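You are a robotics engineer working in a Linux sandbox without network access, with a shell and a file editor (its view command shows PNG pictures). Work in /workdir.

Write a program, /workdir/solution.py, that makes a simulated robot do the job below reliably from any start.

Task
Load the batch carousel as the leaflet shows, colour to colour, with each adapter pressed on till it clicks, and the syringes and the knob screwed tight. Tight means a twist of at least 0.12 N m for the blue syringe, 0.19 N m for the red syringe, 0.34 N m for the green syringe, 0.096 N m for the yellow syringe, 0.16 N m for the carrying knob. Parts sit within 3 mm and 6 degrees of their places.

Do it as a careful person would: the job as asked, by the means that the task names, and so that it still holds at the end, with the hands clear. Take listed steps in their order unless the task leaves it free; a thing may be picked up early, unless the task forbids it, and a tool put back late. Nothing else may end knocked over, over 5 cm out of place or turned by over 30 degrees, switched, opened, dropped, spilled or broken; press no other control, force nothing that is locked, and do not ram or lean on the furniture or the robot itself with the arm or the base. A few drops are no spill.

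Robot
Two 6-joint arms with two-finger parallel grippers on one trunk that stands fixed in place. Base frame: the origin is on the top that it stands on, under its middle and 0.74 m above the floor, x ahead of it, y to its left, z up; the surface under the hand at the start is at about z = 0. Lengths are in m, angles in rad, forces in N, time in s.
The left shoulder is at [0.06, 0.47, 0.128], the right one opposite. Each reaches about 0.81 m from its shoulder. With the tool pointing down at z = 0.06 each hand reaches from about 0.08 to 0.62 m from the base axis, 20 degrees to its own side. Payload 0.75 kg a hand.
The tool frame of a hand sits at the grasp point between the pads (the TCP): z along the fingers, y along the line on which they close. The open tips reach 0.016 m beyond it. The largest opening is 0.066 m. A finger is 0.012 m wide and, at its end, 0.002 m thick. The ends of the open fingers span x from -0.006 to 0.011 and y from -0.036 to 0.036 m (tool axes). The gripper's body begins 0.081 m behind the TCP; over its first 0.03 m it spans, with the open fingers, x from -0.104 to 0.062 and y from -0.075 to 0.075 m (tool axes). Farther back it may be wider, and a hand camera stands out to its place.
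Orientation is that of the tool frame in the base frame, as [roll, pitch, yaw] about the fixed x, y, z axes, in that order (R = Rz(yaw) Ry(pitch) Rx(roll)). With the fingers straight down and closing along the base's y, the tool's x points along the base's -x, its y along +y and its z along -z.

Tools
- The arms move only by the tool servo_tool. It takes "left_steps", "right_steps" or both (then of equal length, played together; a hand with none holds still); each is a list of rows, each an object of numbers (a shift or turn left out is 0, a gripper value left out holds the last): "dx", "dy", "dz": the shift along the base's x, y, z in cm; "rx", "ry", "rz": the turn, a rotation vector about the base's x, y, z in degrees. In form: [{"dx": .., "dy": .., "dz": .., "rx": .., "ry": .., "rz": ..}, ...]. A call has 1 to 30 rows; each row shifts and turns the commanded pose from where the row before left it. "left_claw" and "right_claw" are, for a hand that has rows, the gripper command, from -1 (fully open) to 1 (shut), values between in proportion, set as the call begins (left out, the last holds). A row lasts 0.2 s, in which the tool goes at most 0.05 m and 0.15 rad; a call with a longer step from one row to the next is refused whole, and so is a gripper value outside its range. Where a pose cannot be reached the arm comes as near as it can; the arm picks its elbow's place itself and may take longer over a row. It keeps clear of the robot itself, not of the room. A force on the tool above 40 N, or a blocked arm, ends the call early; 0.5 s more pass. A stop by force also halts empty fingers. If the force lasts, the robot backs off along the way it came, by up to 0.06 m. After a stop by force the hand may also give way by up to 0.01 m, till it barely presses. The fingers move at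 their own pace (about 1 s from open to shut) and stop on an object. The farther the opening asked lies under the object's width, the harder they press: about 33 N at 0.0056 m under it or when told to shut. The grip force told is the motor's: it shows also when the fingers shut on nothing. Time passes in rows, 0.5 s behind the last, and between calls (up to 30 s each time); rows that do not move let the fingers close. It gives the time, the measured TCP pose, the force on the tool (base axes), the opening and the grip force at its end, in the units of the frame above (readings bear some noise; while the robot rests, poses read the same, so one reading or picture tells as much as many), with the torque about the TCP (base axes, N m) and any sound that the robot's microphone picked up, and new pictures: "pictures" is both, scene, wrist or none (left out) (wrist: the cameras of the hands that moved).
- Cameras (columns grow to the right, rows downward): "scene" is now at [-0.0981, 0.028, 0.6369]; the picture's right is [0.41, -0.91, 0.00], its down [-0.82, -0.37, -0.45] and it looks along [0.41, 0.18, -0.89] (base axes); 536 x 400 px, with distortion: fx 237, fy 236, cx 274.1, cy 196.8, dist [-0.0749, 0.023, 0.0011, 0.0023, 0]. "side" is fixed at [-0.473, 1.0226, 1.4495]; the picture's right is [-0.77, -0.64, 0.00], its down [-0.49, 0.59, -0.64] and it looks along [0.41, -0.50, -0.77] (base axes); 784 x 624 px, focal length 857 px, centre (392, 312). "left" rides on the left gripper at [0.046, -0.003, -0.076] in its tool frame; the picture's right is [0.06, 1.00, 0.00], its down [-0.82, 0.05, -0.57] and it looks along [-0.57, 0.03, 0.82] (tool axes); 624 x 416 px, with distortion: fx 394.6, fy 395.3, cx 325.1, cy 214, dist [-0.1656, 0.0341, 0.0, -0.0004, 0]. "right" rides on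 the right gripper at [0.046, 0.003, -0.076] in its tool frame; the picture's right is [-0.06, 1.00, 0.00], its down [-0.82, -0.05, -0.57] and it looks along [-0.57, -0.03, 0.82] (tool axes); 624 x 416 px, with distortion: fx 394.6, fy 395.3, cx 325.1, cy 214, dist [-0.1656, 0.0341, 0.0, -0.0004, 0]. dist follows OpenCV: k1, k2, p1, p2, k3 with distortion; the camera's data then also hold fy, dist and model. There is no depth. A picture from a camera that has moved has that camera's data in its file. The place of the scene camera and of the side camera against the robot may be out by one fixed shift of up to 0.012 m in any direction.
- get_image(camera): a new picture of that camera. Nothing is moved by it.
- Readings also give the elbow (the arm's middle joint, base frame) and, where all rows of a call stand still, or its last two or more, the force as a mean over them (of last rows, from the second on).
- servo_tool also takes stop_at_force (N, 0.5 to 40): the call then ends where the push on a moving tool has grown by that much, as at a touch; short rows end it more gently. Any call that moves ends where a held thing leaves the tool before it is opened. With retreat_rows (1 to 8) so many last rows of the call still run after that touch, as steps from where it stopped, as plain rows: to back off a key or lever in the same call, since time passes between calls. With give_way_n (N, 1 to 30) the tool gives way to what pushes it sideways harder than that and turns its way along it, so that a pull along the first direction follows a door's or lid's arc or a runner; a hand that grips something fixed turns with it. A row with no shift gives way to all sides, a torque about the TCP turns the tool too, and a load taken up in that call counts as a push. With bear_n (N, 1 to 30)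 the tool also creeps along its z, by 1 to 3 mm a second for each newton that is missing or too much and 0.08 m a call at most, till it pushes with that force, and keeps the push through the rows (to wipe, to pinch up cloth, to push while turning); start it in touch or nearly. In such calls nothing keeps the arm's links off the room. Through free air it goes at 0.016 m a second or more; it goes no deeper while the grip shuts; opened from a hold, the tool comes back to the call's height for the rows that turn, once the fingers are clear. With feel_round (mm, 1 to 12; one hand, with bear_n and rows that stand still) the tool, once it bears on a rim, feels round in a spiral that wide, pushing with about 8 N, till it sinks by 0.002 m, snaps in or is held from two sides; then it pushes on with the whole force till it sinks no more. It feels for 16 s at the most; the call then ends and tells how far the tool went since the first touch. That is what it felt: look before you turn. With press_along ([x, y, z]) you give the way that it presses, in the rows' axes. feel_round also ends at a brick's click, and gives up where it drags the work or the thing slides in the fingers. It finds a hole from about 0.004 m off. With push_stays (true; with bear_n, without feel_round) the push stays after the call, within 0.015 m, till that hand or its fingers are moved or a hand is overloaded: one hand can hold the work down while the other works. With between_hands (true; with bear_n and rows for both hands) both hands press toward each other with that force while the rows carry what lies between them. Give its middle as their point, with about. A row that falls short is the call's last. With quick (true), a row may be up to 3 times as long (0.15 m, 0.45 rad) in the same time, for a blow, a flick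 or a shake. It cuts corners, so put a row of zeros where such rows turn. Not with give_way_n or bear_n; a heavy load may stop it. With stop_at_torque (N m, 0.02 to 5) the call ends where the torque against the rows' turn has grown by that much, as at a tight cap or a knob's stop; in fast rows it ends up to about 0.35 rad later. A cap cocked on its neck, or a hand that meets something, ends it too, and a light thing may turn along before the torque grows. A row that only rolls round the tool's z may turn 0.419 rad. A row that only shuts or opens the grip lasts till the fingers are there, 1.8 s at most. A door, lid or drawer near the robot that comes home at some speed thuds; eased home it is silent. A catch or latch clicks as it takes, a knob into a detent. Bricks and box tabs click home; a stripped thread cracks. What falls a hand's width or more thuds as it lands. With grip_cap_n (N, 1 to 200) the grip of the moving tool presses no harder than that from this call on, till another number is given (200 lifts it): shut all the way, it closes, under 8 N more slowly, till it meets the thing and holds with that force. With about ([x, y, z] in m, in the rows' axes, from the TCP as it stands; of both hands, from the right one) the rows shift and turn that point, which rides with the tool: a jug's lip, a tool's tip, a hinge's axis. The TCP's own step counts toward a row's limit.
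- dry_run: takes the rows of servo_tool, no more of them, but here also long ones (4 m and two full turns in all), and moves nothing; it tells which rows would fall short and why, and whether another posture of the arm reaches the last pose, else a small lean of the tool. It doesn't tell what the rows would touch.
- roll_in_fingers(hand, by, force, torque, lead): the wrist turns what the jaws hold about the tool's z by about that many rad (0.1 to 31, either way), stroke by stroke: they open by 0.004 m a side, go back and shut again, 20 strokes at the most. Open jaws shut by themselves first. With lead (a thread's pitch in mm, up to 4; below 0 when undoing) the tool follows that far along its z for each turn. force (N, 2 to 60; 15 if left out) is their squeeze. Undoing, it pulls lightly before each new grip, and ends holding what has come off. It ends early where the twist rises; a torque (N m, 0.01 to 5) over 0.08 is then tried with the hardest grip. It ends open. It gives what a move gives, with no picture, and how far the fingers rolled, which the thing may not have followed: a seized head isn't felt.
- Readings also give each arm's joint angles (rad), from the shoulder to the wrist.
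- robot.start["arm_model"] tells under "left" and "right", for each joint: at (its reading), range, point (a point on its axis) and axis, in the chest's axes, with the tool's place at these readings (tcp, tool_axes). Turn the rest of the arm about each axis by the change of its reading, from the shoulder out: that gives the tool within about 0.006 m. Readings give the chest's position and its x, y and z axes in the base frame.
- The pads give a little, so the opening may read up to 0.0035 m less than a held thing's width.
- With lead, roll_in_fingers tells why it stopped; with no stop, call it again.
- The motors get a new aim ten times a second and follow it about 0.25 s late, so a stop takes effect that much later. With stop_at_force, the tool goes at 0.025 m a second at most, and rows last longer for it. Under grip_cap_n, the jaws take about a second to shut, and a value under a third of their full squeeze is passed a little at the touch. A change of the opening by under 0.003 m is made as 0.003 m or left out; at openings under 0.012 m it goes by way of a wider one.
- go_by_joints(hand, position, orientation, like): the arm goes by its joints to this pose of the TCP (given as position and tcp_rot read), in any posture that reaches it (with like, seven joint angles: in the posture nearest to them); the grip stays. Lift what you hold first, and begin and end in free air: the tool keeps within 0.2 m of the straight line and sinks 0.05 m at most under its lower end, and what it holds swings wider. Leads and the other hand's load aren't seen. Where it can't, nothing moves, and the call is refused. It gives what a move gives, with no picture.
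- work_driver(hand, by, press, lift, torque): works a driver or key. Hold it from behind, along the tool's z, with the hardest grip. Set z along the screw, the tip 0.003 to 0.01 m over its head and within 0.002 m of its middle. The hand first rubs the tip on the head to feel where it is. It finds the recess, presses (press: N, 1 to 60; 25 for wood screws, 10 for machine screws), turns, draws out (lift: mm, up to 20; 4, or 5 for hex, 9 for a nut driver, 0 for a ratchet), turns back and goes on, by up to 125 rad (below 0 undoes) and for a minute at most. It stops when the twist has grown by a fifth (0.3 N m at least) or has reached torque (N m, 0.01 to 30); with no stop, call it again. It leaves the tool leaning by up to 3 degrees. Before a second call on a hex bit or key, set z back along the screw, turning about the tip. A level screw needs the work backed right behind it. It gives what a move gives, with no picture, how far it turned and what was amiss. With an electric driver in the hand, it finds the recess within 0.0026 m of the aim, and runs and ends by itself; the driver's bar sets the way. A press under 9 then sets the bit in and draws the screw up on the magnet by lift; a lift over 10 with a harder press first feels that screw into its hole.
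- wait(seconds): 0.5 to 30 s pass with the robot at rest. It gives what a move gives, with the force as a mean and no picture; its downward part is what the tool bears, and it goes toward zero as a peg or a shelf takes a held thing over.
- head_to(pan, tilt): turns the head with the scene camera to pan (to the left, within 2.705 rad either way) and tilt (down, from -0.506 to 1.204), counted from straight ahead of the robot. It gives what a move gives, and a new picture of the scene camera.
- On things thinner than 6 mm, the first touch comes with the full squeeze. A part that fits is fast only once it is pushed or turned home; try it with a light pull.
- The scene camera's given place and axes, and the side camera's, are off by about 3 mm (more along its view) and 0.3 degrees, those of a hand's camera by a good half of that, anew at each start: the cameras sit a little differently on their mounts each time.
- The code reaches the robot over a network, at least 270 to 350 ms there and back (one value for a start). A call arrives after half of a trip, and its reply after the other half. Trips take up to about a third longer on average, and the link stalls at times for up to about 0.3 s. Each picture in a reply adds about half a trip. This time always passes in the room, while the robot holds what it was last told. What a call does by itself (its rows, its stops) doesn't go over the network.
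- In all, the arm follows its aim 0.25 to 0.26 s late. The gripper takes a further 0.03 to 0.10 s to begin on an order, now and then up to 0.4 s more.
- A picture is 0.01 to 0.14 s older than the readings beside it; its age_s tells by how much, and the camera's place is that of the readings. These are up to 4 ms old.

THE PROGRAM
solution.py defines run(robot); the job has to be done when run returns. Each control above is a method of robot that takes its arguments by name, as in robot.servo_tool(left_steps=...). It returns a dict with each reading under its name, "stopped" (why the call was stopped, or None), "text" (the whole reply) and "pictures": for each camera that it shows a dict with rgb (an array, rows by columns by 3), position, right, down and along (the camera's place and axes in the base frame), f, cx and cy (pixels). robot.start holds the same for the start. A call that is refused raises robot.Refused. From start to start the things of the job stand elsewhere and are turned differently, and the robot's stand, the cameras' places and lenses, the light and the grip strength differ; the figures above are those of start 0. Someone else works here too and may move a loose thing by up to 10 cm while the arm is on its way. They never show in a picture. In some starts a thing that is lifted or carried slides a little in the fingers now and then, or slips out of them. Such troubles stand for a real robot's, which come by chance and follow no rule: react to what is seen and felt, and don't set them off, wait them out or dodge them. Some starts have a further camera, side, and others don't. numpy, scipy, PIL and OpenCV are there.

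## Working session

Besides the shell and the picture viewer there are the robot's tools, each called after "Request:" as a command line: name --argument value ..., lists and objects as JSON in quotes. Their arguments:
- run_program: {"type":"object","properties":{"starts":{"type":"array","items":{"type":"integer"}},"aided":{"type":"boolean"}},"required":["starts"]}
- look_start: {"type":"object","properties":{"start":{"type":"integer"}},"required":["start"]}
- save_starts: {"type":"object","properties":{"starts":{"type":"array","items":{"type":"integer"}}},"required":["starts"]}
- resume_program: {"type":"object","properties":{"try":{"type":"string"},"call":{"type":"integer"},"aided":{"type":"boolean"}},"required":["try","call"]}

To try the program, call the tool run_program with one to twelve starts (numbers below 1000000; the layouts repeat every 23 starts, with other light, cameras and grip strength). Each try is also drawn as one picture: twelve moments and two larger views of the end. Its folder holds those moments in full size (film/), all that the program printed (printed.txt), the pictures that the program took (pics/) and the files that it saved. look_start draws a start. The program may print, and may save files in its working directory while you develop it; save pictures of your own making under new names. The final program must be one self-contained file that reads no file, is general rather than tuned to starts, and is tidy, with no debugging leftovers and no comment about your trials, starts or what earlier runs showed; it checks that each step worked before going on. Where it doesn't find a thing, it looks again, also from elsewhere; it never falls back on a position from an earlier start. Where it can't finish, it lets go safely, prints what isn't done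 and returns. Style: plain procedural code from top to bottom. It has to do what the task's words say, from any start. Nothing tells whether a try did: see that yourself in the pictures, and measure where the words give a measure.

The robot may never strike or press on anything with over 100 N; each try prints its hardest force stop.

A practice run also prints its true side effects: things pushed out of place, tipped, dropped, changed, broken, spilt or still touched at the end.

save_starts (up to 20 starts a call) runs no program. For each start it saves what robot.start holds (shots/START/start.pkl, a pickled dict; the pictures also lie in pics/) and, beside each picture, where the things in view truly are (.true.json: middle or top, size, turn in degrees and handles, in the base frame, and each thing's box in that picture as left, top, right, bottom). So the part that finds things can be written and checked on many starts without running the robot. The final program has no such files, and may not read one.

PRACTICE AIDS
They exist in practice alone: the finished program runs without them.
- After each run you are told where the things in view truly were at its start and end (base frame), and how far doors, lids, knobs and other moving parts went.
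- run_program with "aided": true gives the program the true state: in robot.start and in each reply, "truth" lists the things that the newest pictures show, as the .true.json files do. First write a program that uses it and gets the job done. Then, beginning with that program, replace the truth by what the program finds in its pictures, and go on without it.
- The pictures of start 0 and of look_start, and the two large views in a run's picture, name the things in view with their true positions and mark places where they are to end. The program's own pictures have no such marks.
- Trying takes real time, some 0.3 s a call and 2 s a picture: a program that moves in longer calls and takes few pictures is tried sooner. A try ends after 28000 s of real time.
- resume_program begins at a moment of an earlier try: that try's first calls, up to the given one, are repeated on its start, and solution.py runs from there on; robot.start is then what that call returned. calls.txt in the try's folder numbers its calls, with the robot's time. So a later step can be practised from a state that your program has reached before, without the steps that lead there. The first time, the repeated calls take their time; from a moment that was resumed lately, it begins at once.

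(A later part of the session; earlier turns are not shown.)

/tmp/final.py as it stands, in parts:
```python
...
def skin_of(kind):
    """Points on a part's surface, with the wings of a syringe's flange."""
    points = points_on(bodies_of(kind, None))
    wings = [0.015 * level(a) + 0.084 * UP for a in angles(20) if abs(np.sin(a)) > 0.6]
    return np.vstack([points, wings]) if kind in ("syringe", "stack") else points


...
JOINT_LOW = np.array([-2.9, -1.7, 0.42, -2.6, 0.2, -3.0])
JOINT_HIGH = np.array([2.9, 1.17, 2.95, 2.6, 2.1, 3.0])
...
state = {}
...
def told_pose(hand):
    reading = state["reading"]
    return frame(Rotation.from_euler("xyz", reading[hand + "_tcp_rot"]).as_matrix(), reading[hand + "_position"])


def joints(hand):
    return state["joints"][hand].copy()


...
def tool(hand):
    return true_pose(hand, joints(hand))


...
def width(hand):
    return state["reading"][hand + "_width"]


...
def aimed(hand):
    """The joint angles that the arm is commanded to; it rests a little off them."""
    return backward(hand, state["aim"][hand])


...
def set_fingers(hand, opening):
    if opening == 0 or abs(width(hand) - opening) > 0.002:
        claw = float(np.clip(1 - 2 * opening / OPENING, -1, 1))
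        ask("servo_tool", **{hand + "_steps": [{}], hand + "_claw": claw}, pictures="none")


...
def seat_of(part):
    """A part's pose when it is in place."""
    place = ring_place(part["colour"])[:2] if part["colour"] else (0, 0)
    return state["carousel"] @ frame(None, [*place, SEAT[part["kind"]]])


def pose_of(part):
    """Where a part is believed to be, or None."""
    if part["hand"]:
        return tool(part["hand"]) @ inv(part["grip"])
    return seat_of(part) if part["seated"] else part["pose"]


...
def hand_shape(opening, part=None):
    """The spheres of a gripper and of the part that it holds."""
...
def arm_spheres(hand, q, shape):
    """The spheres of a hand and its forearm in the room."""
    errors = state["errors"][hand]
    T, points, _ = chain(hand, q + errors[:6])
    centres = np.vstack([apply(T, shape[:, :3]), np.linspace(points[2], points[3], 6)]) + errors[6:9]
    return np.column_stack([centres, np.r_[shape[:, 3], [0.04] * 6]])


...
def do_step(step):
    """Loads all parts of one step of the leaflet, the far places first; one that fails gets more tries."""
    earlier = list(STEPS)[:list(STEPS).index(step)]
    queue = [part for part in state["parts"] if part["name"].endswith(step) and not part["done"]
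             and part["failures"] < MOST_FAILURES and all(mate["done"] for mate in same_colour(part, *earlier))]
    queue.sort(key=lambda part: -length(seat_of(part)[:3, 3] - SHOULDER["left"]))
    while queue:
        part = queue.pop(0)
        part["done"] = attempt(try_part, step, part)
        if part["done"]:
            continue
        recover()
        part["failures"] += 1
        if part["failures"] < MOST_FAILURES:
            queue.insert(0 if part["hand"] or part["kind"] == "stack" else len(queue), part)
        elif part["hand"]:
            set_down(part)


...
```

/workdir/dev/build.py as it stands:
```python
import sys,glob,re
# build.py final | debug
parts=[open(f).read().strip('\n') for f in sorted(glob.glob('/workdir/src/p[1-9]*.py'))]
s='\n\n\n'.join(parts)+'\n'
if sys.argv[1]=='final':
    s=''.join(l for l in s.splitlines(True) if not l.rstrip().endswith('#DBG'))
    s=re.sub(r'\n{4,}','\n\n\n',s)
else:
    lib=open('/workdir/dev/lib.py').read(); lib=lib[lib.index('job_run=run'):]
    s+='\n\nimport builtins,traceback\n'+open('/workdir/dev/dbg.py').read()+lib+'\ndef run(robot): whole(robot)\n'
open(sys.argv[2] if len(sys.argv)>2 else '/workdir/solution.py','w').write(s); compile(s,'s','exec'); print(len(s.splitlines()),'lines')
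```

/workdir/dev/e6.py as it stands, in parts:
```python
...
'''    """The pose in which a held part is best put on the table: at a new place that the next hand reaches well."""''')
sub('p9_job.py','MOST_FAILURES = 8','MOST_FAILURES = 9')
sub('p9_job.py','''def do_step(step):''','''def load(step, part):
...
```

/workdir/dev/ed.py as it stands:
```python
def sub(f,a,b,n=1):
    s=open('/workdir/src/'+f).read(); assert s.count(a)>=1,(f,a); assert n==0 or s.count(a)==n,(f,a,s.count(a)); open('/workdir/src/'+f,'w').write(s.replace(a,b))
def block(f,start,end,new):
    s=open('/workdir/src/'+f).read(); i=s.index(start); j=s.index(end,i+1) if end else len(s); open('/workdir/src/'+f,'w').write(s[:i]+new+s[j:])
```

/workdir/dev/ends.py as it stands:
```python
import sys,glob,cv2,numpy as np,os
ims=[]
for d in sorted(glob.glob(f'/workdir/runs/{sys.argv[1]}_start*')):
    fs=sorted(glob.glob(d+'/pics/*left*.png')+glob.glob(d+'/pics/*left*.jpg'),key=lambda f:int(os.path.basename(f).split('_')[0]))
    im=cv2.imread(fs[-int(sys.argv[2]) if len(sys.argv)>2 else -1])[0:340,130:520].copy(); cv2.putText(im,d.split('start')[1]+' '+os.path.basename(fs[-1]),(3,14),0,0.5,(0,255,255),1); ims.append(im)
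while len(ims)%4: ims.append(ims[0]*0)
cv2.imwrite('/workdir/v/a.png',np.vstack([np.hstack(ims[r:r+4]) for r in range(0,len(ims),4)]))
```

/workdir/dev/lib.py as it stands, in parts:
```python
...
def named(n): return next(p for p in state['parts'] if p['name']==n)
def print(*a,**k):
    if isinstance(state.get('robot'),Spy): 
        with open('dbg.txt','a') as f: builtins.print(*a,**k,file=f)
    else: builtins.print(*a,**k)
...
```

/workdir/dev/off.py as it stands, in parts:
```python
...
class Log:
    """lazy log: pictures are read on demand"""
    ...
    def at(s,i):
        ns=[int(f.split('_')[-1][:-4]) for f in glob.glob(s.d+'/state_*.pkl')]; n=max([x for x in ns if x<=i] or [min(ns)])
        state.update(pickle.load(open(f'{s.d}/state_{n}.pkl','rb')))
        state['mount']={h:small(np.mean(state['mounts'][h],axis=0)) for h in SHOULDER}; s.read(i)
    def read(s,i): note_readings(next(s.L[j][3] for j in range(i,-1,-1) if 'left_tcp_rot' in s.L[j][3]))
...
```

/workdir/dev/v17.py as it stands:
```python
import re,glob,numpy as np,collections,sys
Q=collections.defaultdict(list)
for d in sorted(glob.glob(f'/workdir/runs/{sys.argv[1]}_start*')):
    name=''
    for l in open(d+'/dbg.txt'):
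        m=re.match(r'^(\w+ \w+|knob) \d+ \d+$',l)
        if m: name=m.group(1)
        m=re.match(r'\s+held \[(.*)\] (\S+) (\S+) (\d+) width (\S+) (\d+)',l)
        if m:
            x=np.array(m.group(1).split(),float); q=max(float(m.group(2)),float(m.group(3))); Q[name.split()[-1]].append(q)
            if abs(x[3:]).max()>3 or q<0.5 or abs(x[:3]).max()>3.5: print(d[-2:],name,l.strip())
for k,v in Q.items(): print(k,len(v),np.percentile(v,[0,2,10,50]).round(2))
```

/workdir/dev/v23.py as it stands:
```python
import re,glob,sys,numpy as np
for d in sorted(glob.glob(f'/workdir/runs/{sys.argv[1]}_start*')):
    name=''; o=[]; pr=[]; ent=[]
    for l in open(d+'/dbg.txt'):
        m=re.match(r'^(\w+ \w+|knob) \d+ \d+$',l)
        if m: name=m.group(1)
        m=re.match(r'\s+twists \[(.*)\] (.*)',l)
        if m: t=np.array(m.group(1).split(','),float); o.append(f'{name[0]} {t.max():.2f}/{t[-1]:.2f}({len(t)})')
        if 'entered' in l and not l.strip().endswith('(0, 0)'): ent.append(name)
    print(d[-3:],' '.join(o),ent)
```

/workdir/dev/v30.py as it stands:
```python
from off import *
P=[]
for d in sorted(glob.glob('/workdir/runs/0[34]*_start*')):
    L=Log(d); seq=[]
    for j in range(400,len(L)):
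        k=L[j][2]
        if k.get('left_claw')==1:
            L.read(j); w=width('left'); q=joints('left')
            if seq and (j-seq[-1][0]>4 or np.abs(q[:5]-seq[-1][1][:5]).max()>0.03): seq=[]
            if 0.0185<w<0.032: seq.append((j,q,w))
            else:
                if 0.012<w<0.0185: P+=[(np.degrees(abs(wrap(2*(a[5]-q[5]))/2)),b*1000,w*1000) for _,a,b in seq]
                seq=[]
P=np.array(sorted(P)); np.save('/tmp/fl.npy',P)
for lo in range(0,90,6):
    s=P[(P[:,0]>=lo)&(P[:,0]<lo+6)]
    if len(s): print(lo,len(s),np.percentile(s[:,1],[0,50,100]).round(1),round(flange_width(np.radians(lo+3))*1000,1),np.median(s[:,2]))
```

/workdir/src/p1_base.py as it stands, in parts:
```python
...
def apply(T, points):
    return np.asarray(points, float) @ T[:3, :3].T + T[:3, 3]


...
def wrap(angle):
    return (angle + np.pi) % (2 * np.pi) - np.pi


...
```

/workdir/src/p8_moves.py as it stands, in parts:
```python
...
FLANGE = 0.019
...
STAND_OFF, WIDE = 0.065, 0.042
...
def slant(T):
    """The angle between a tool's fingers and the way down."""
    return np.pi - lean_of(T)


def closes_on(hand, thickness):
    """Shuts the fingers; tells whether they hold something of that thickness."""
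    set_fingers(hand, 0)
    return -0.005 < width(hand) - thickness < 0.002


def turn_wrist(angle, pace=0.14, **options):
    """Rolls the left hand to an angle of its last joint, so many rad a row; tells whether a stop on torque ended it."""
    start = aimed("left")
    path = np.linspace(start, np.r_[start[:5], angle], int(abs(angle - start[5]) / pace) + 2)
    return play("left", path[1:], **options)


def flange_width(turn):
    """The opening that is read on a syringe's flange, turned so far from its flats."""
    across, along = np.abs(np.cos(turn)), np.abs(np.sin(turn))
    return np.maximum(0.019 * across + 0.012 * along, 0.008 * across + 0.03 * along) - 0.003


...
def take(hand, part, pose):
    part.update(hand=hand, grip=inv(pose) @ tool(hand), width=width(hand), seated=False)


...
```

View /workdir/v/a.png

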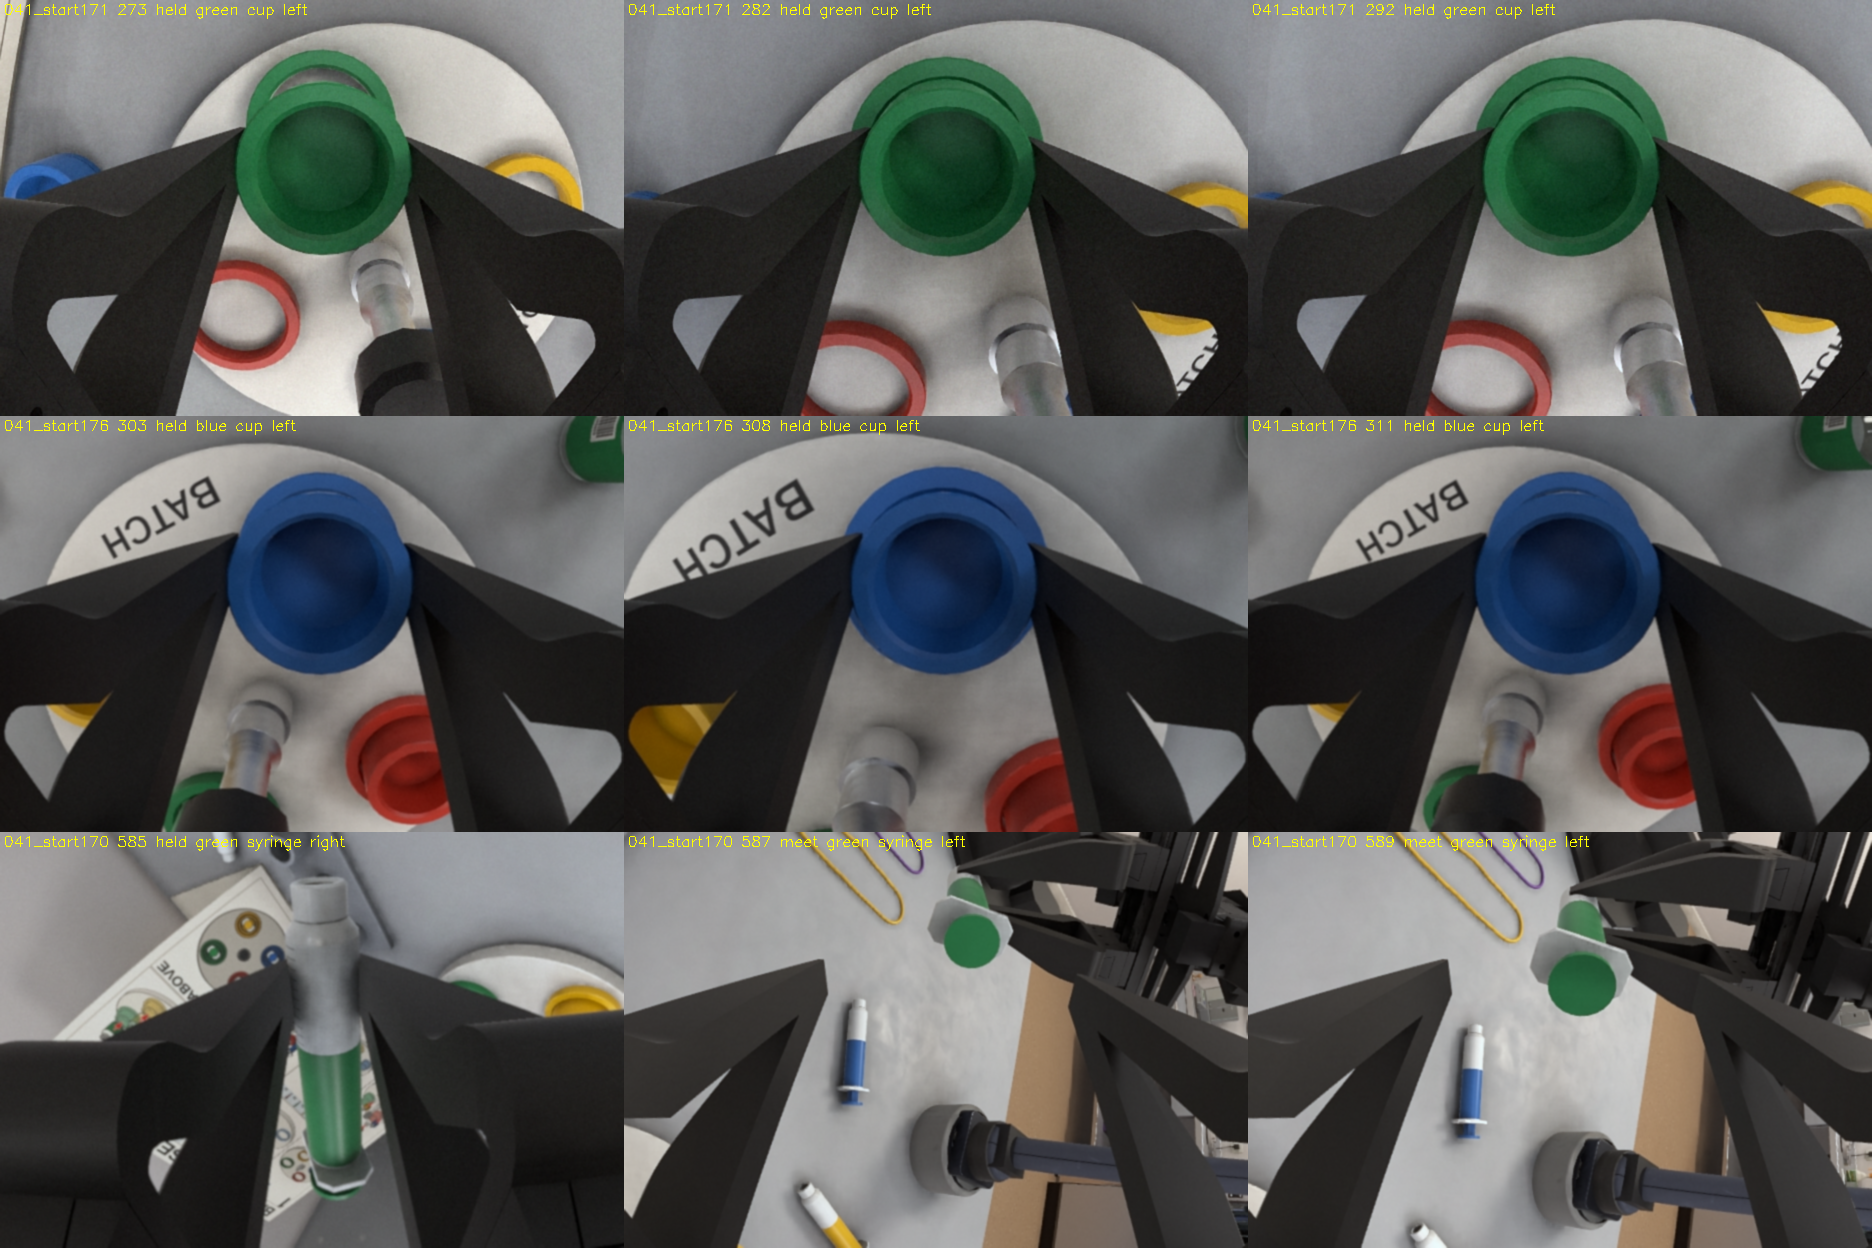

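```bash
cd /workdir/dev; sed -i 's/^P=\[\]/P=[]; state["heard"]=""/' v30.py; python3 v30.py; cat > v31.py <<'EOF'
from off import *
L=Log('041_start171')
for i in (280,281,291):
    L.at(i); T=tool('left'); w=width('left')
    c=apply(T,[(x,s*w/2,0.016) for x in (-0.006,0.006) for s in (-1,1)])
    sp=arm_spheres('left',joints('left'),hand_shape(w)); k=apply(seat_of(named('knob')),skin_of('knob'))
    g=cdist(sp[:,:3],k).min(1)-sp[:,3]
    print(i,'tips z',(c[:,2]*1000).round(1),'slant',np.degrees(slant(T)).round(1),'knob gap',(g.min()*1000).round(1),hand_shape(w)[g.argmin()])
import re
# heights of fingertips when cups are lowered
for d in sorted(glob.glob('/workdir/runs/04[01]_start*')):
    txt=open(d+'/dbg.txt').read(); out=[]
    for m in re.finditer(r'\n\w+ cup \d+ \d+\n(?:   .*\n)*?   pick left cost \S+ slant (\S+).*\n(?:   .*\n)*?   lowered \[(.*?)\] \S+ \[(.*?)\]',txt):
        out.append((int(float(m[1])),float(m[2].split()[2]),float(m[3].split(',')[2])))
    print(d[-3:],out)
EOF
python3 v31.py
```

```text
18 1 [21.2 21.2 21.2] 19.0 17.3
24 3 [22.4 22.8 23.5] 19.4 16.299999999999997
30 1 [21.6 21.6 21.6] 20.0 17.3
36 1 [25.5 25.5 25.5] 22.1 16.1
42 1 [24.8 24.8 24.8] 23.9 16.8
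48 1 [25.5 25.5 25.5] 25.3 17.8
66 1 [27.1 27.1 27.1] 27.9 17.3
84 5 [26.9 27.3 27.6] 27.4 16.1
280 tips z [33.7 33.7 37.  37. ] slant 16.0 knob gap 5.0 [-0.01  0.04 -0.05  0.02]
281 tips z [31.6 31.4 34.9 34.7] slant 16.1 knob gap 4.0 [-0.01  0.04 -0.05  0.02]
291 tips z [31.9 31.7 35.2 34.9] slant 15.8 knob gap 4.4 [-0.01  0.04 -0.05  0.02]
138 [(0, -0.4, 4.4), (0, -0.3, 2.6), (0, -0.1, 4.9), (0, -0.1, 1.9)]
139 [(0, 0.4, 0.3), (0, 0.3, -0.4), (0, -0.1, 10.4), (0, -0.0, 6.5)]
141 [(0, -0.5, 2.8), (15, -0.6, 1.8), (0, -0.2, 0.6), (30, 0.6, 3.7)]
143 [(15, -0.4, 2.2), (0, -0.2, 3.4), (0, -0.2, 0.0), (0, -0.4, 4.3)]
145 [(0, -0.1, 2.0), (0, -0.2, 4.0), (0, -0.3, 4.1), (0, -0.3, 3.0)]
146 [(0, -0.1, 2.4), (0, -0.2, 11.5), (0, -0.1, 7.2), (0, -0.7, 4.5)]
150 [(0, 0.1, -1.5), (0, -0.2, 8.5), (0, 0.2, 3.5), (0, -0.3, 5.5)]
151 [(0, -0.3, -1.4), (0, -0.3, 1.5), (0, 0.4, 0.7), (0, -0.2, 0.9)]
152 [(0, -0.3, 3.5), (0, -0.2, 2.7), (0, -0.0, 4.3), (0, -0.2, 1.0)]
154 [(15, -0.4, 0.3), (0, -0.1, 3.8), (0, -0.1, 5.0), (0, -0.3, 6.0)]
157 [(0, -0.3, 2.0), (0, 0.2, 3.8), (0, -0.1, 3.7), (0, -0.4, 2.0)]
159 [(0, -0.3, 0.0), (0, -0.1, 4.2), (15, -0.5, 0.6), (0, -0.6, 2.8)]
163 [(0, -0.3, 3.5), (0, -0.2, 1.0), (0, -0.0, 1.1), (0, -0.2, 4.0)]
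164 [(0, -0.3, 3.1), (15, -0.2, -3.1), (0, -0.2, 2.6), (0, 0.1, 0.2)]
165 [(0, -0.1, 1.1), (0, -0.2, 5.0), (0, -0.1, 4.5), (0, 0.1, 4.5)]
167 [(0, -0.3, 1.0), (0, -0.1, 3.8), (0, -0.3, 2.7), (0, -0.3, 4.6)]
170 [(0, -0.2, -0.5), (0, -0.6, 3.0), (0, -0.0, 5.9), (0, -0.1, 1.9)]
171 [(15, 3.2, 10.1), (0, -0.2, 3.7), (0, 0.0, 4.7), (15, -0.6, 2.2), (0, -0.1, 0.8)]
172 [(0, -0.8, 5.0), (0, 0.1, 0.1), (0, 0.3, -1.3), (0, -0.3, 6.1)]
176 [(0, 0.0, 3.0), (0, 0.2, 1.5), (0, -0.1, 1.6), (15, -1.3, -0.1), (0, -0.1, 1.5)]
178 [(0, -0.4, 4.8), (0, 0.4, 3.4), (0, -0.5, 4.2), (0, 0.5, 2.3)]
179 [(0, -0.2, 4.0), (0, -0.1, 1.5), (0, -0.2, 2.5), (0, 0.6, 4.8)]
181 [(0, -0.1, 4.6), (0, 0.3, 1.6), (0, -0.4, 3.0), (0, 0.4, 5.2)]
183 [(0, -0.3, 2.5), (0, -0.7, -0.1), (0, 0.0, -0.8), (15, -1.0, 1.2)]
```

```bash
cd /workdir/dev; cat > e3.py <<'EOF'
from ed import *
block('p8_moves.py','def flange_width(turn):','def take(hand','''def flange_width(turn):
    """The opening that is read on a syringe's flange, turned so far from its flats."""
    across, along = np.abs(np.cos(turn)), np.abs(np.sin(turn))
    return np.maximum(0.019 * across + 0.02 * along, 0.0095 * across + 0.03 * along) - 0.003


def closes_on_flats():
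    """Shuts the left fingers on a syringe's flange, turning by feel till they lie on its flats."""
    felt, wrists = [], np.arange(JOINT_LOW[5], JOINT_HIGH[5], 0.03)
    while not closes_on("left", FLANGE - 0.002) and width("left") > 0.012 and len(felt) < 6:
        felt.append((aimed("left")[5], width("left")))
        print("   flange", np.degrees(felt[-1][0]).round(), width("left"))  #DBG
        misfit = sum((flange_width(wrists - tried) - read) ** 2 for tried, read in felt)
        set_fingers("left", WIDE)
        turn_wrist(wrists[np.argmin(misfit + 1e-7 * np.abs(wrists - felt[-1][0]))])
    return 0.012 < width("left") < FLANGE


''')
EOF
python3 e3.py; cat > v32.py <<'EOF'
from lib import *
A=np.radians([0,8,20,26,32,38,45,52,58,66,72,80,90]); W=np.array([16.2,18.6,21.4,22.4,23.8,25.4,25.6,26.7,27.7,28,28.4,28,27.2])/1000
r=np.random.default_rng(0); N=[];far=[]
wr=np.arange(JOINT_LOW[5],JOINT_HIGH[5],0.03)
for _ in range(4000):
    q=q0=r.uniform(-2.9,2.9); fl=r.uniform(0,np.pi); felt=[]; bias=r.normal(0,0.0005)
    while True:
        w=np.interp(abs(wrap(2*(q-fl))/2),A,W)+bias+r.normal(0,0.0004)
        if w<0.019 or len(felt)>=6: break
        felt.append((q,w)); m=sum((flange_width(wr-t)-x)**2 for t,x in felt); q=wr[np.argmin(m+1e-7*np.abs(wr-q))]
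    N.append(len(felt) if w<0.019 else 9); far.append(abs(q-q0))
print(np.bincount(N),np.degrees(np.percentile(far,[50,90,99,100])))
EOF
python3 v32.py
```

```text
[ 436 1312 1986  212   51    2    1] [ 51.45 121.1  150.51 170.52]
```

```bash
cd /workdir/runs; grep -h "^missing" 0[34]*/dbg.txt | sed 's/sockets.*//' | sort | uniq -c | sort -rn | head; grep -h "^missing" 0[34]*/dbg.txt | sed 's/.*sockets//' | sort | uniq -c; grep -h calibrated 0[34]*/dbg.txt | awk '{print $2,$3,$4}' | sort -k1,1 -k3,3n | awk '{a[$1]=$0; if(!($1 in m)||$2<m[$1])m[$1]=$2} END{for(k in a)print a[k], "min sightings",m[k]}'; cd ../dev; python3 v23.py 041; python3 v17.py 041 | head -12; python3 ends.py 041
```

```text
     60 missing [] 
     60  4
left 7 1.11 min sightings 7
right 4 0.39 min sightings 3
163 k 0.38/0.38(9) y 0.40/0.40(4) b 0.39/0.39(3) g 0.56/0.56(10) r 0.56/0.56(4) []
164 k 0.37/0.37(8) r 0.45/0.45(4) b 0.28/0.28(3) g 0.56/0.56(10) y 0.33/0.33(3) []
165 k 0.48/0.48(12) r 0.44/0.44(4) g 0.60/0.60(14) b 0.41/0.41(3) y 0.32/0.32(4) []
167 k 0.34/0.34(4) g 0.65/0.65(9) y 0.25/0.25(7) r 0.39/0.39(4) b 0.34/0.34(3) []
170 k 0.34/0.34(11) y 0.51/0.51(4) r 0.42/0.42(5) b 0.46/0.46(4) []
171 k 0.35/0.35(10) r 0.40/0.40(5) y 0.26/0.26(6) b 0.31/0.31(3) g 0.55/0.55(6) []
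172 k 0.33/0.33(9) b 0.33/0.33(4) r 0.44/0.44(5) y 0.33/0.33(3) g 0.61/0.61(8) []
176 k 0.39/0.39(4) g 0.55/0.55(26) r 0.42/0.42(5) y 0.32/0.32(4) b 0.34/0.34(5) []
178 k 0.33/0.33(9) y 0.28/0.28(6) g 0.55/0.55(13) b 0.34/0.34(3) r 0.43/0.43(5) ['green cup', 'green vial']
179 k 0.34/0.34(7) g 0.61/0.61(17) y 0.26/0.26(3) r 0.36/0.36(3) b 0.29/0.29(4) []
181 k 0.35/0.35(6) y 0.29/0.29(4) b 0.31/0.31(4) g 0.60/0.60(6) r 0.45/0.45(4) []
183 k 0.32/0.32(4) g 0.62/0.62(27) y 0.29/0.29(4) r 0.43/0.43(4) b 0.34/0.34(3) ['knob', 'knob']
63 red adapter held [-0.1  0.7 -0.3  0.6  9.3 -0. ] 0.54 0.99 151 width 0.0275 556 168 151
64 green cup held [ 0.5 -0.6 -1.4 -0.   0.  -0. ] 0.43 0.46 133 width 0.0407 281 133 132
64 red syringe held [-5.4 -0.3  0.2 -0.7  4.9  0. ] 0.43 0.71 206 width 0.0161 572 181 206
65 green adapter held [ 0.7  0.8  3.7  0.  -0.1  0. ] 0.98 0.98 167 width 0.0276 448 167 167
65 green syringe held [ 1.5  0.5 -4.   0.   1.7  0.3] 0.47 0.6 286 width 0.0154 726 283 286
65 green syringe held [-0.2  0.1 -0.3  0.  -0.5 -0.1] 0.46 0.47 332 width 0.0154 831 332 336
70 green syringe held [-1.2 -0.5 10.2  0.  44.1  0.1] 0.04 0.84 143 width 0.0151 556 294 143
70 green syringe held [ 0.1 -0.3  3.7  0.  -4.3 -0.1] 0.39 0.52 315 width 0.0151 820 319 315
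76 blue cup held [ 7.4 -0.9 -7.3 -0.  -9.9 -0. ] 0.55 0.91 65 width 0.0407 308 65 65
76 blue cup held [ -7.4   0.6   5.4  -0.  -13.5  -0. ] 0.38 1.0 66 width 0.0407 311 104 66
76 green syringe held [-0.4 -0.4  0.6 -0.2 -0.3  0. ] 0.39 0.46 245 width 0.0158 755 245 238
79 blue syringe held [-0.5 -0.2  1.2 -0.  10.3 -0.1] 0.34 0.79 287 width 0.0155 877 304 287
```

View /workdir/v/a.png

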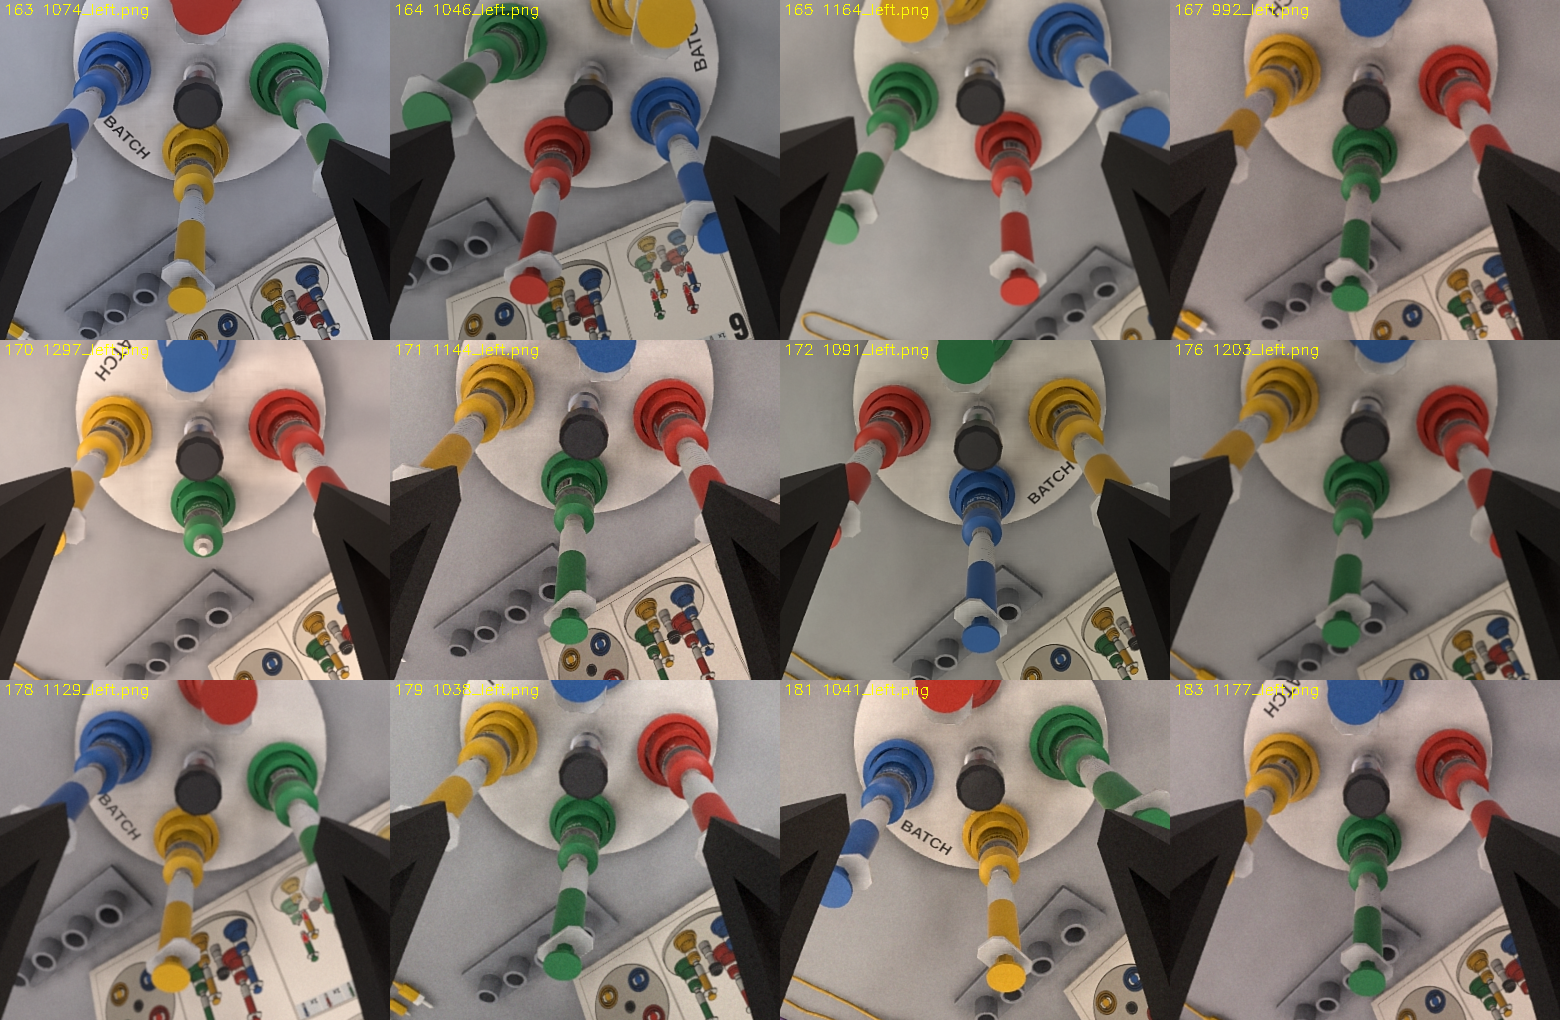

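```bash
cd /workdir/dev; grep -H "calibrated right 3" ../runs/0[34]*/dbg.txt | cut -c9-60; cat > v33.py <<'EOF'
from off import *
state['heard']=''
D=[];G=[]
for d in sorted(glob.glob('/workdir/runs/04*_start*')):
    L=Log(d); seq=[]; allseq=[]
    for j in range(100,len(L)-1):
        if L[j][0]=='wait' and L[j+1][0]=='wait' and L[j][2]['seconds']==0.5:
            L.read(j); z=told_pose('left')[:3,2]
            a,b=(-np.dot(L[k][3]['left_ft_torque'],z) for k in (j,j+1)); D.append(a-b)
            rr=np.mean([np.dot(L[k][3]['right_ft_torque'],z) for k in (j,j+1)])
            if seq and j-seq[-1][0]>3: allseq.append(seq); seq=[]
            seq.append((j,(a+b)/2,rr,np.degrees(joints('left')[5]),np.degrees(aimed5) if 0 else 0,width('right')))
    allseq.append(seq)
    for s in allseq:
        if len(s)>22:
            s=np.array(s); print(d[-3:]); print(' L',s[:,1].round(2).tolist()); print(' R',s[:,2].round(2).tolist()); print(' q',(s[:,3]-s[0,3]).round(1).tolist()); print(' w',(s[:,5]*1000).round(1).tolist())
print('noise of a mean of two',np.std(D)/2,len(D))
EOF
python3 v33.py
```

```text
038_start95/dbg.txt:calibrated right 3 0.19 1.1
039_start118/dbg.txt:calibrated right 3 0.18 1.0
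040_start141/dbg.txt:calibrated right 3 0.19 1.1
041_start164/dbg.txt:calibrated right 3 0.29 1.1
139
 L [-0.09, 0.15, 0.41, 0.3, 0.49, 0.49, 0.49, 0.49, 0.5, 0.43, 0.54, 0.19, 0.41, 0.39, 0.37, 0.28, 0.37, 0.25, 0.35, 0.21, 0.34, 0.47, 0.28, 0.56]
 R [-0.1, 0.07, 0.21, 0.25, 0.32, 0.32, 0.33, 0.34, 0.36, 0.38, 0.39, 0.26, 0.29, 0.27, 0.31, 0.14, 0.19, 0.18, 0.22, 0.18, 0.24, 0.25, 0.28, 0.32]
 q [0.0, 0.4, 1.0, 2.7, 4.1, 5.3, 7.0, 8.1, 9.8, 11.5, 13.1, 16.6, 17.3, 18.4, 19.9, 22.7, 24.0, 26.3, 27.0, 28.7, 30.0, 31.0, 33.1, 33.8]
 w [27.7, 27.7, 27.7, 27.7, 27.4, 27.4, 27.4, 27.4, 27.4, 27.4, 27.4, 27.2, 26.9, 26.9, 26.9, 26.3, 26.3, 25.8, 25.8, 25.5, 25.5, 25.5, 25.2, 25.2]
176
 L [0.09, 0.34, 0.27, 0.28, 0.36, 0.44, 0.29, 0.46, 0.46, 0.41, 0.45, 0.3, 0.5, 0.49, 0.27, 0.25, 0.19, 0.42, 0.43, 0.34, 0.21, 0.34, 0.27, 0.21, 0.55]
 R [-0.05, 0.09, 0.22, 0.23, 0.23, 0.26, 0.3, 0.33, 0.32, 0.3, 0.36, 0.39, 0.38, 0.37, 0.18, 0.19, 0.27, 0.3, 0.31, 0.27, 0.15, 0.23, 0.24, 0.23, 0.34]
 q [0.0, 0.2, 1.5, 3.0, 4.6, 5.8, 8.2, 9.1, 10.8, 13.1, 14.1, 16.3, 17.4, 18.5, 22.1, 23.5, 25.1, 26.1, 27.2, 29.1, 32.4, 32.6, 34.2, 36.3, 36.6]
 w [27.5, 27.5, 27.5, 27.5, 27.5, 27.5, 27.5, 27.5, 27.5, 27.5, 27.5, 27.5, 27.5, 27.5, 26.8, 26.6, 26.6, 26.4, 26.4, 26.4, 25.7, 25.7, 25.5, 25.3, 25.3]
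183
 L [0.17, 0.23, 0.32, 0.28, 0.34, 0.35, 0.38, 0.42, 0.43, 0.35, 0.2, 0.27, 0.3, 0.32, 0.23, 0.22, 0.35, 0.45, 0.39, 0.48, 0.41, 0.3, 0.5, 0.53, 0.43, 0.62]
 R [-0.03, 0.18, 0.23, 0.24, 0.26, 0.32, 0.33, 0.28, 0.29, 0.33, 0.19, 0.13, 0.17, 0.22, 0.29, 0.19, 0.24, 0.33, 0.33, 0.33, 0.35, 0.25, 0.37, 0.35, 0.34, 0.45]
 q [0.0, 0.5, 1.8, 3.7, 5.0, 6.6, 7.8, 10.2, 11.2, 12.9, 16.3, 17.6, 18.7, 20.4, 21.7, 24.1, 24.8, 26.2, 27.2, 28.7, 30.2, 33.1, 33.3, 34.9, 36.3, 37.6]
 w [27.6, 27.6, 27.6, 27.6, 27.6, 27.6, 27.6, 27.4, 27.4, 27.4, 26.6, 26.6, 26.4, 26.4, 26.4, 25.9, 25.9, 25.9, 25.7, 25.7, 25.7, 25.2, 25.2, 25.2, 25.2, 25.2]
noise of a mean of two 0.017719868224577967 653
```

```bash
cd /workdir/dev; cat > e4.py <<'EOF'
from ed import *
sub('p9_job.py','''            queue.insert(0 if part["hand"] or part["kind"] == "stack" else len(queue), part)
''','''            urgent = part["hand"] or part["kind"] == "stack" or (pose_of(part) is None and part["failures"] < 3)
            queue.insert(0 if urgent else len(queue), part)
''')
EOF
python3 e4.py; cd ..; python3 dev/build.py final /tmp/final.py; python3 dev/names.py /tmp/final.py | grep -v shadows; python3 dev/build.py debug; rm -rf old/src_g; cp -r src old/src_g
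```

```text
2055 lines
unused set()
long lines 0
2180 lines
```

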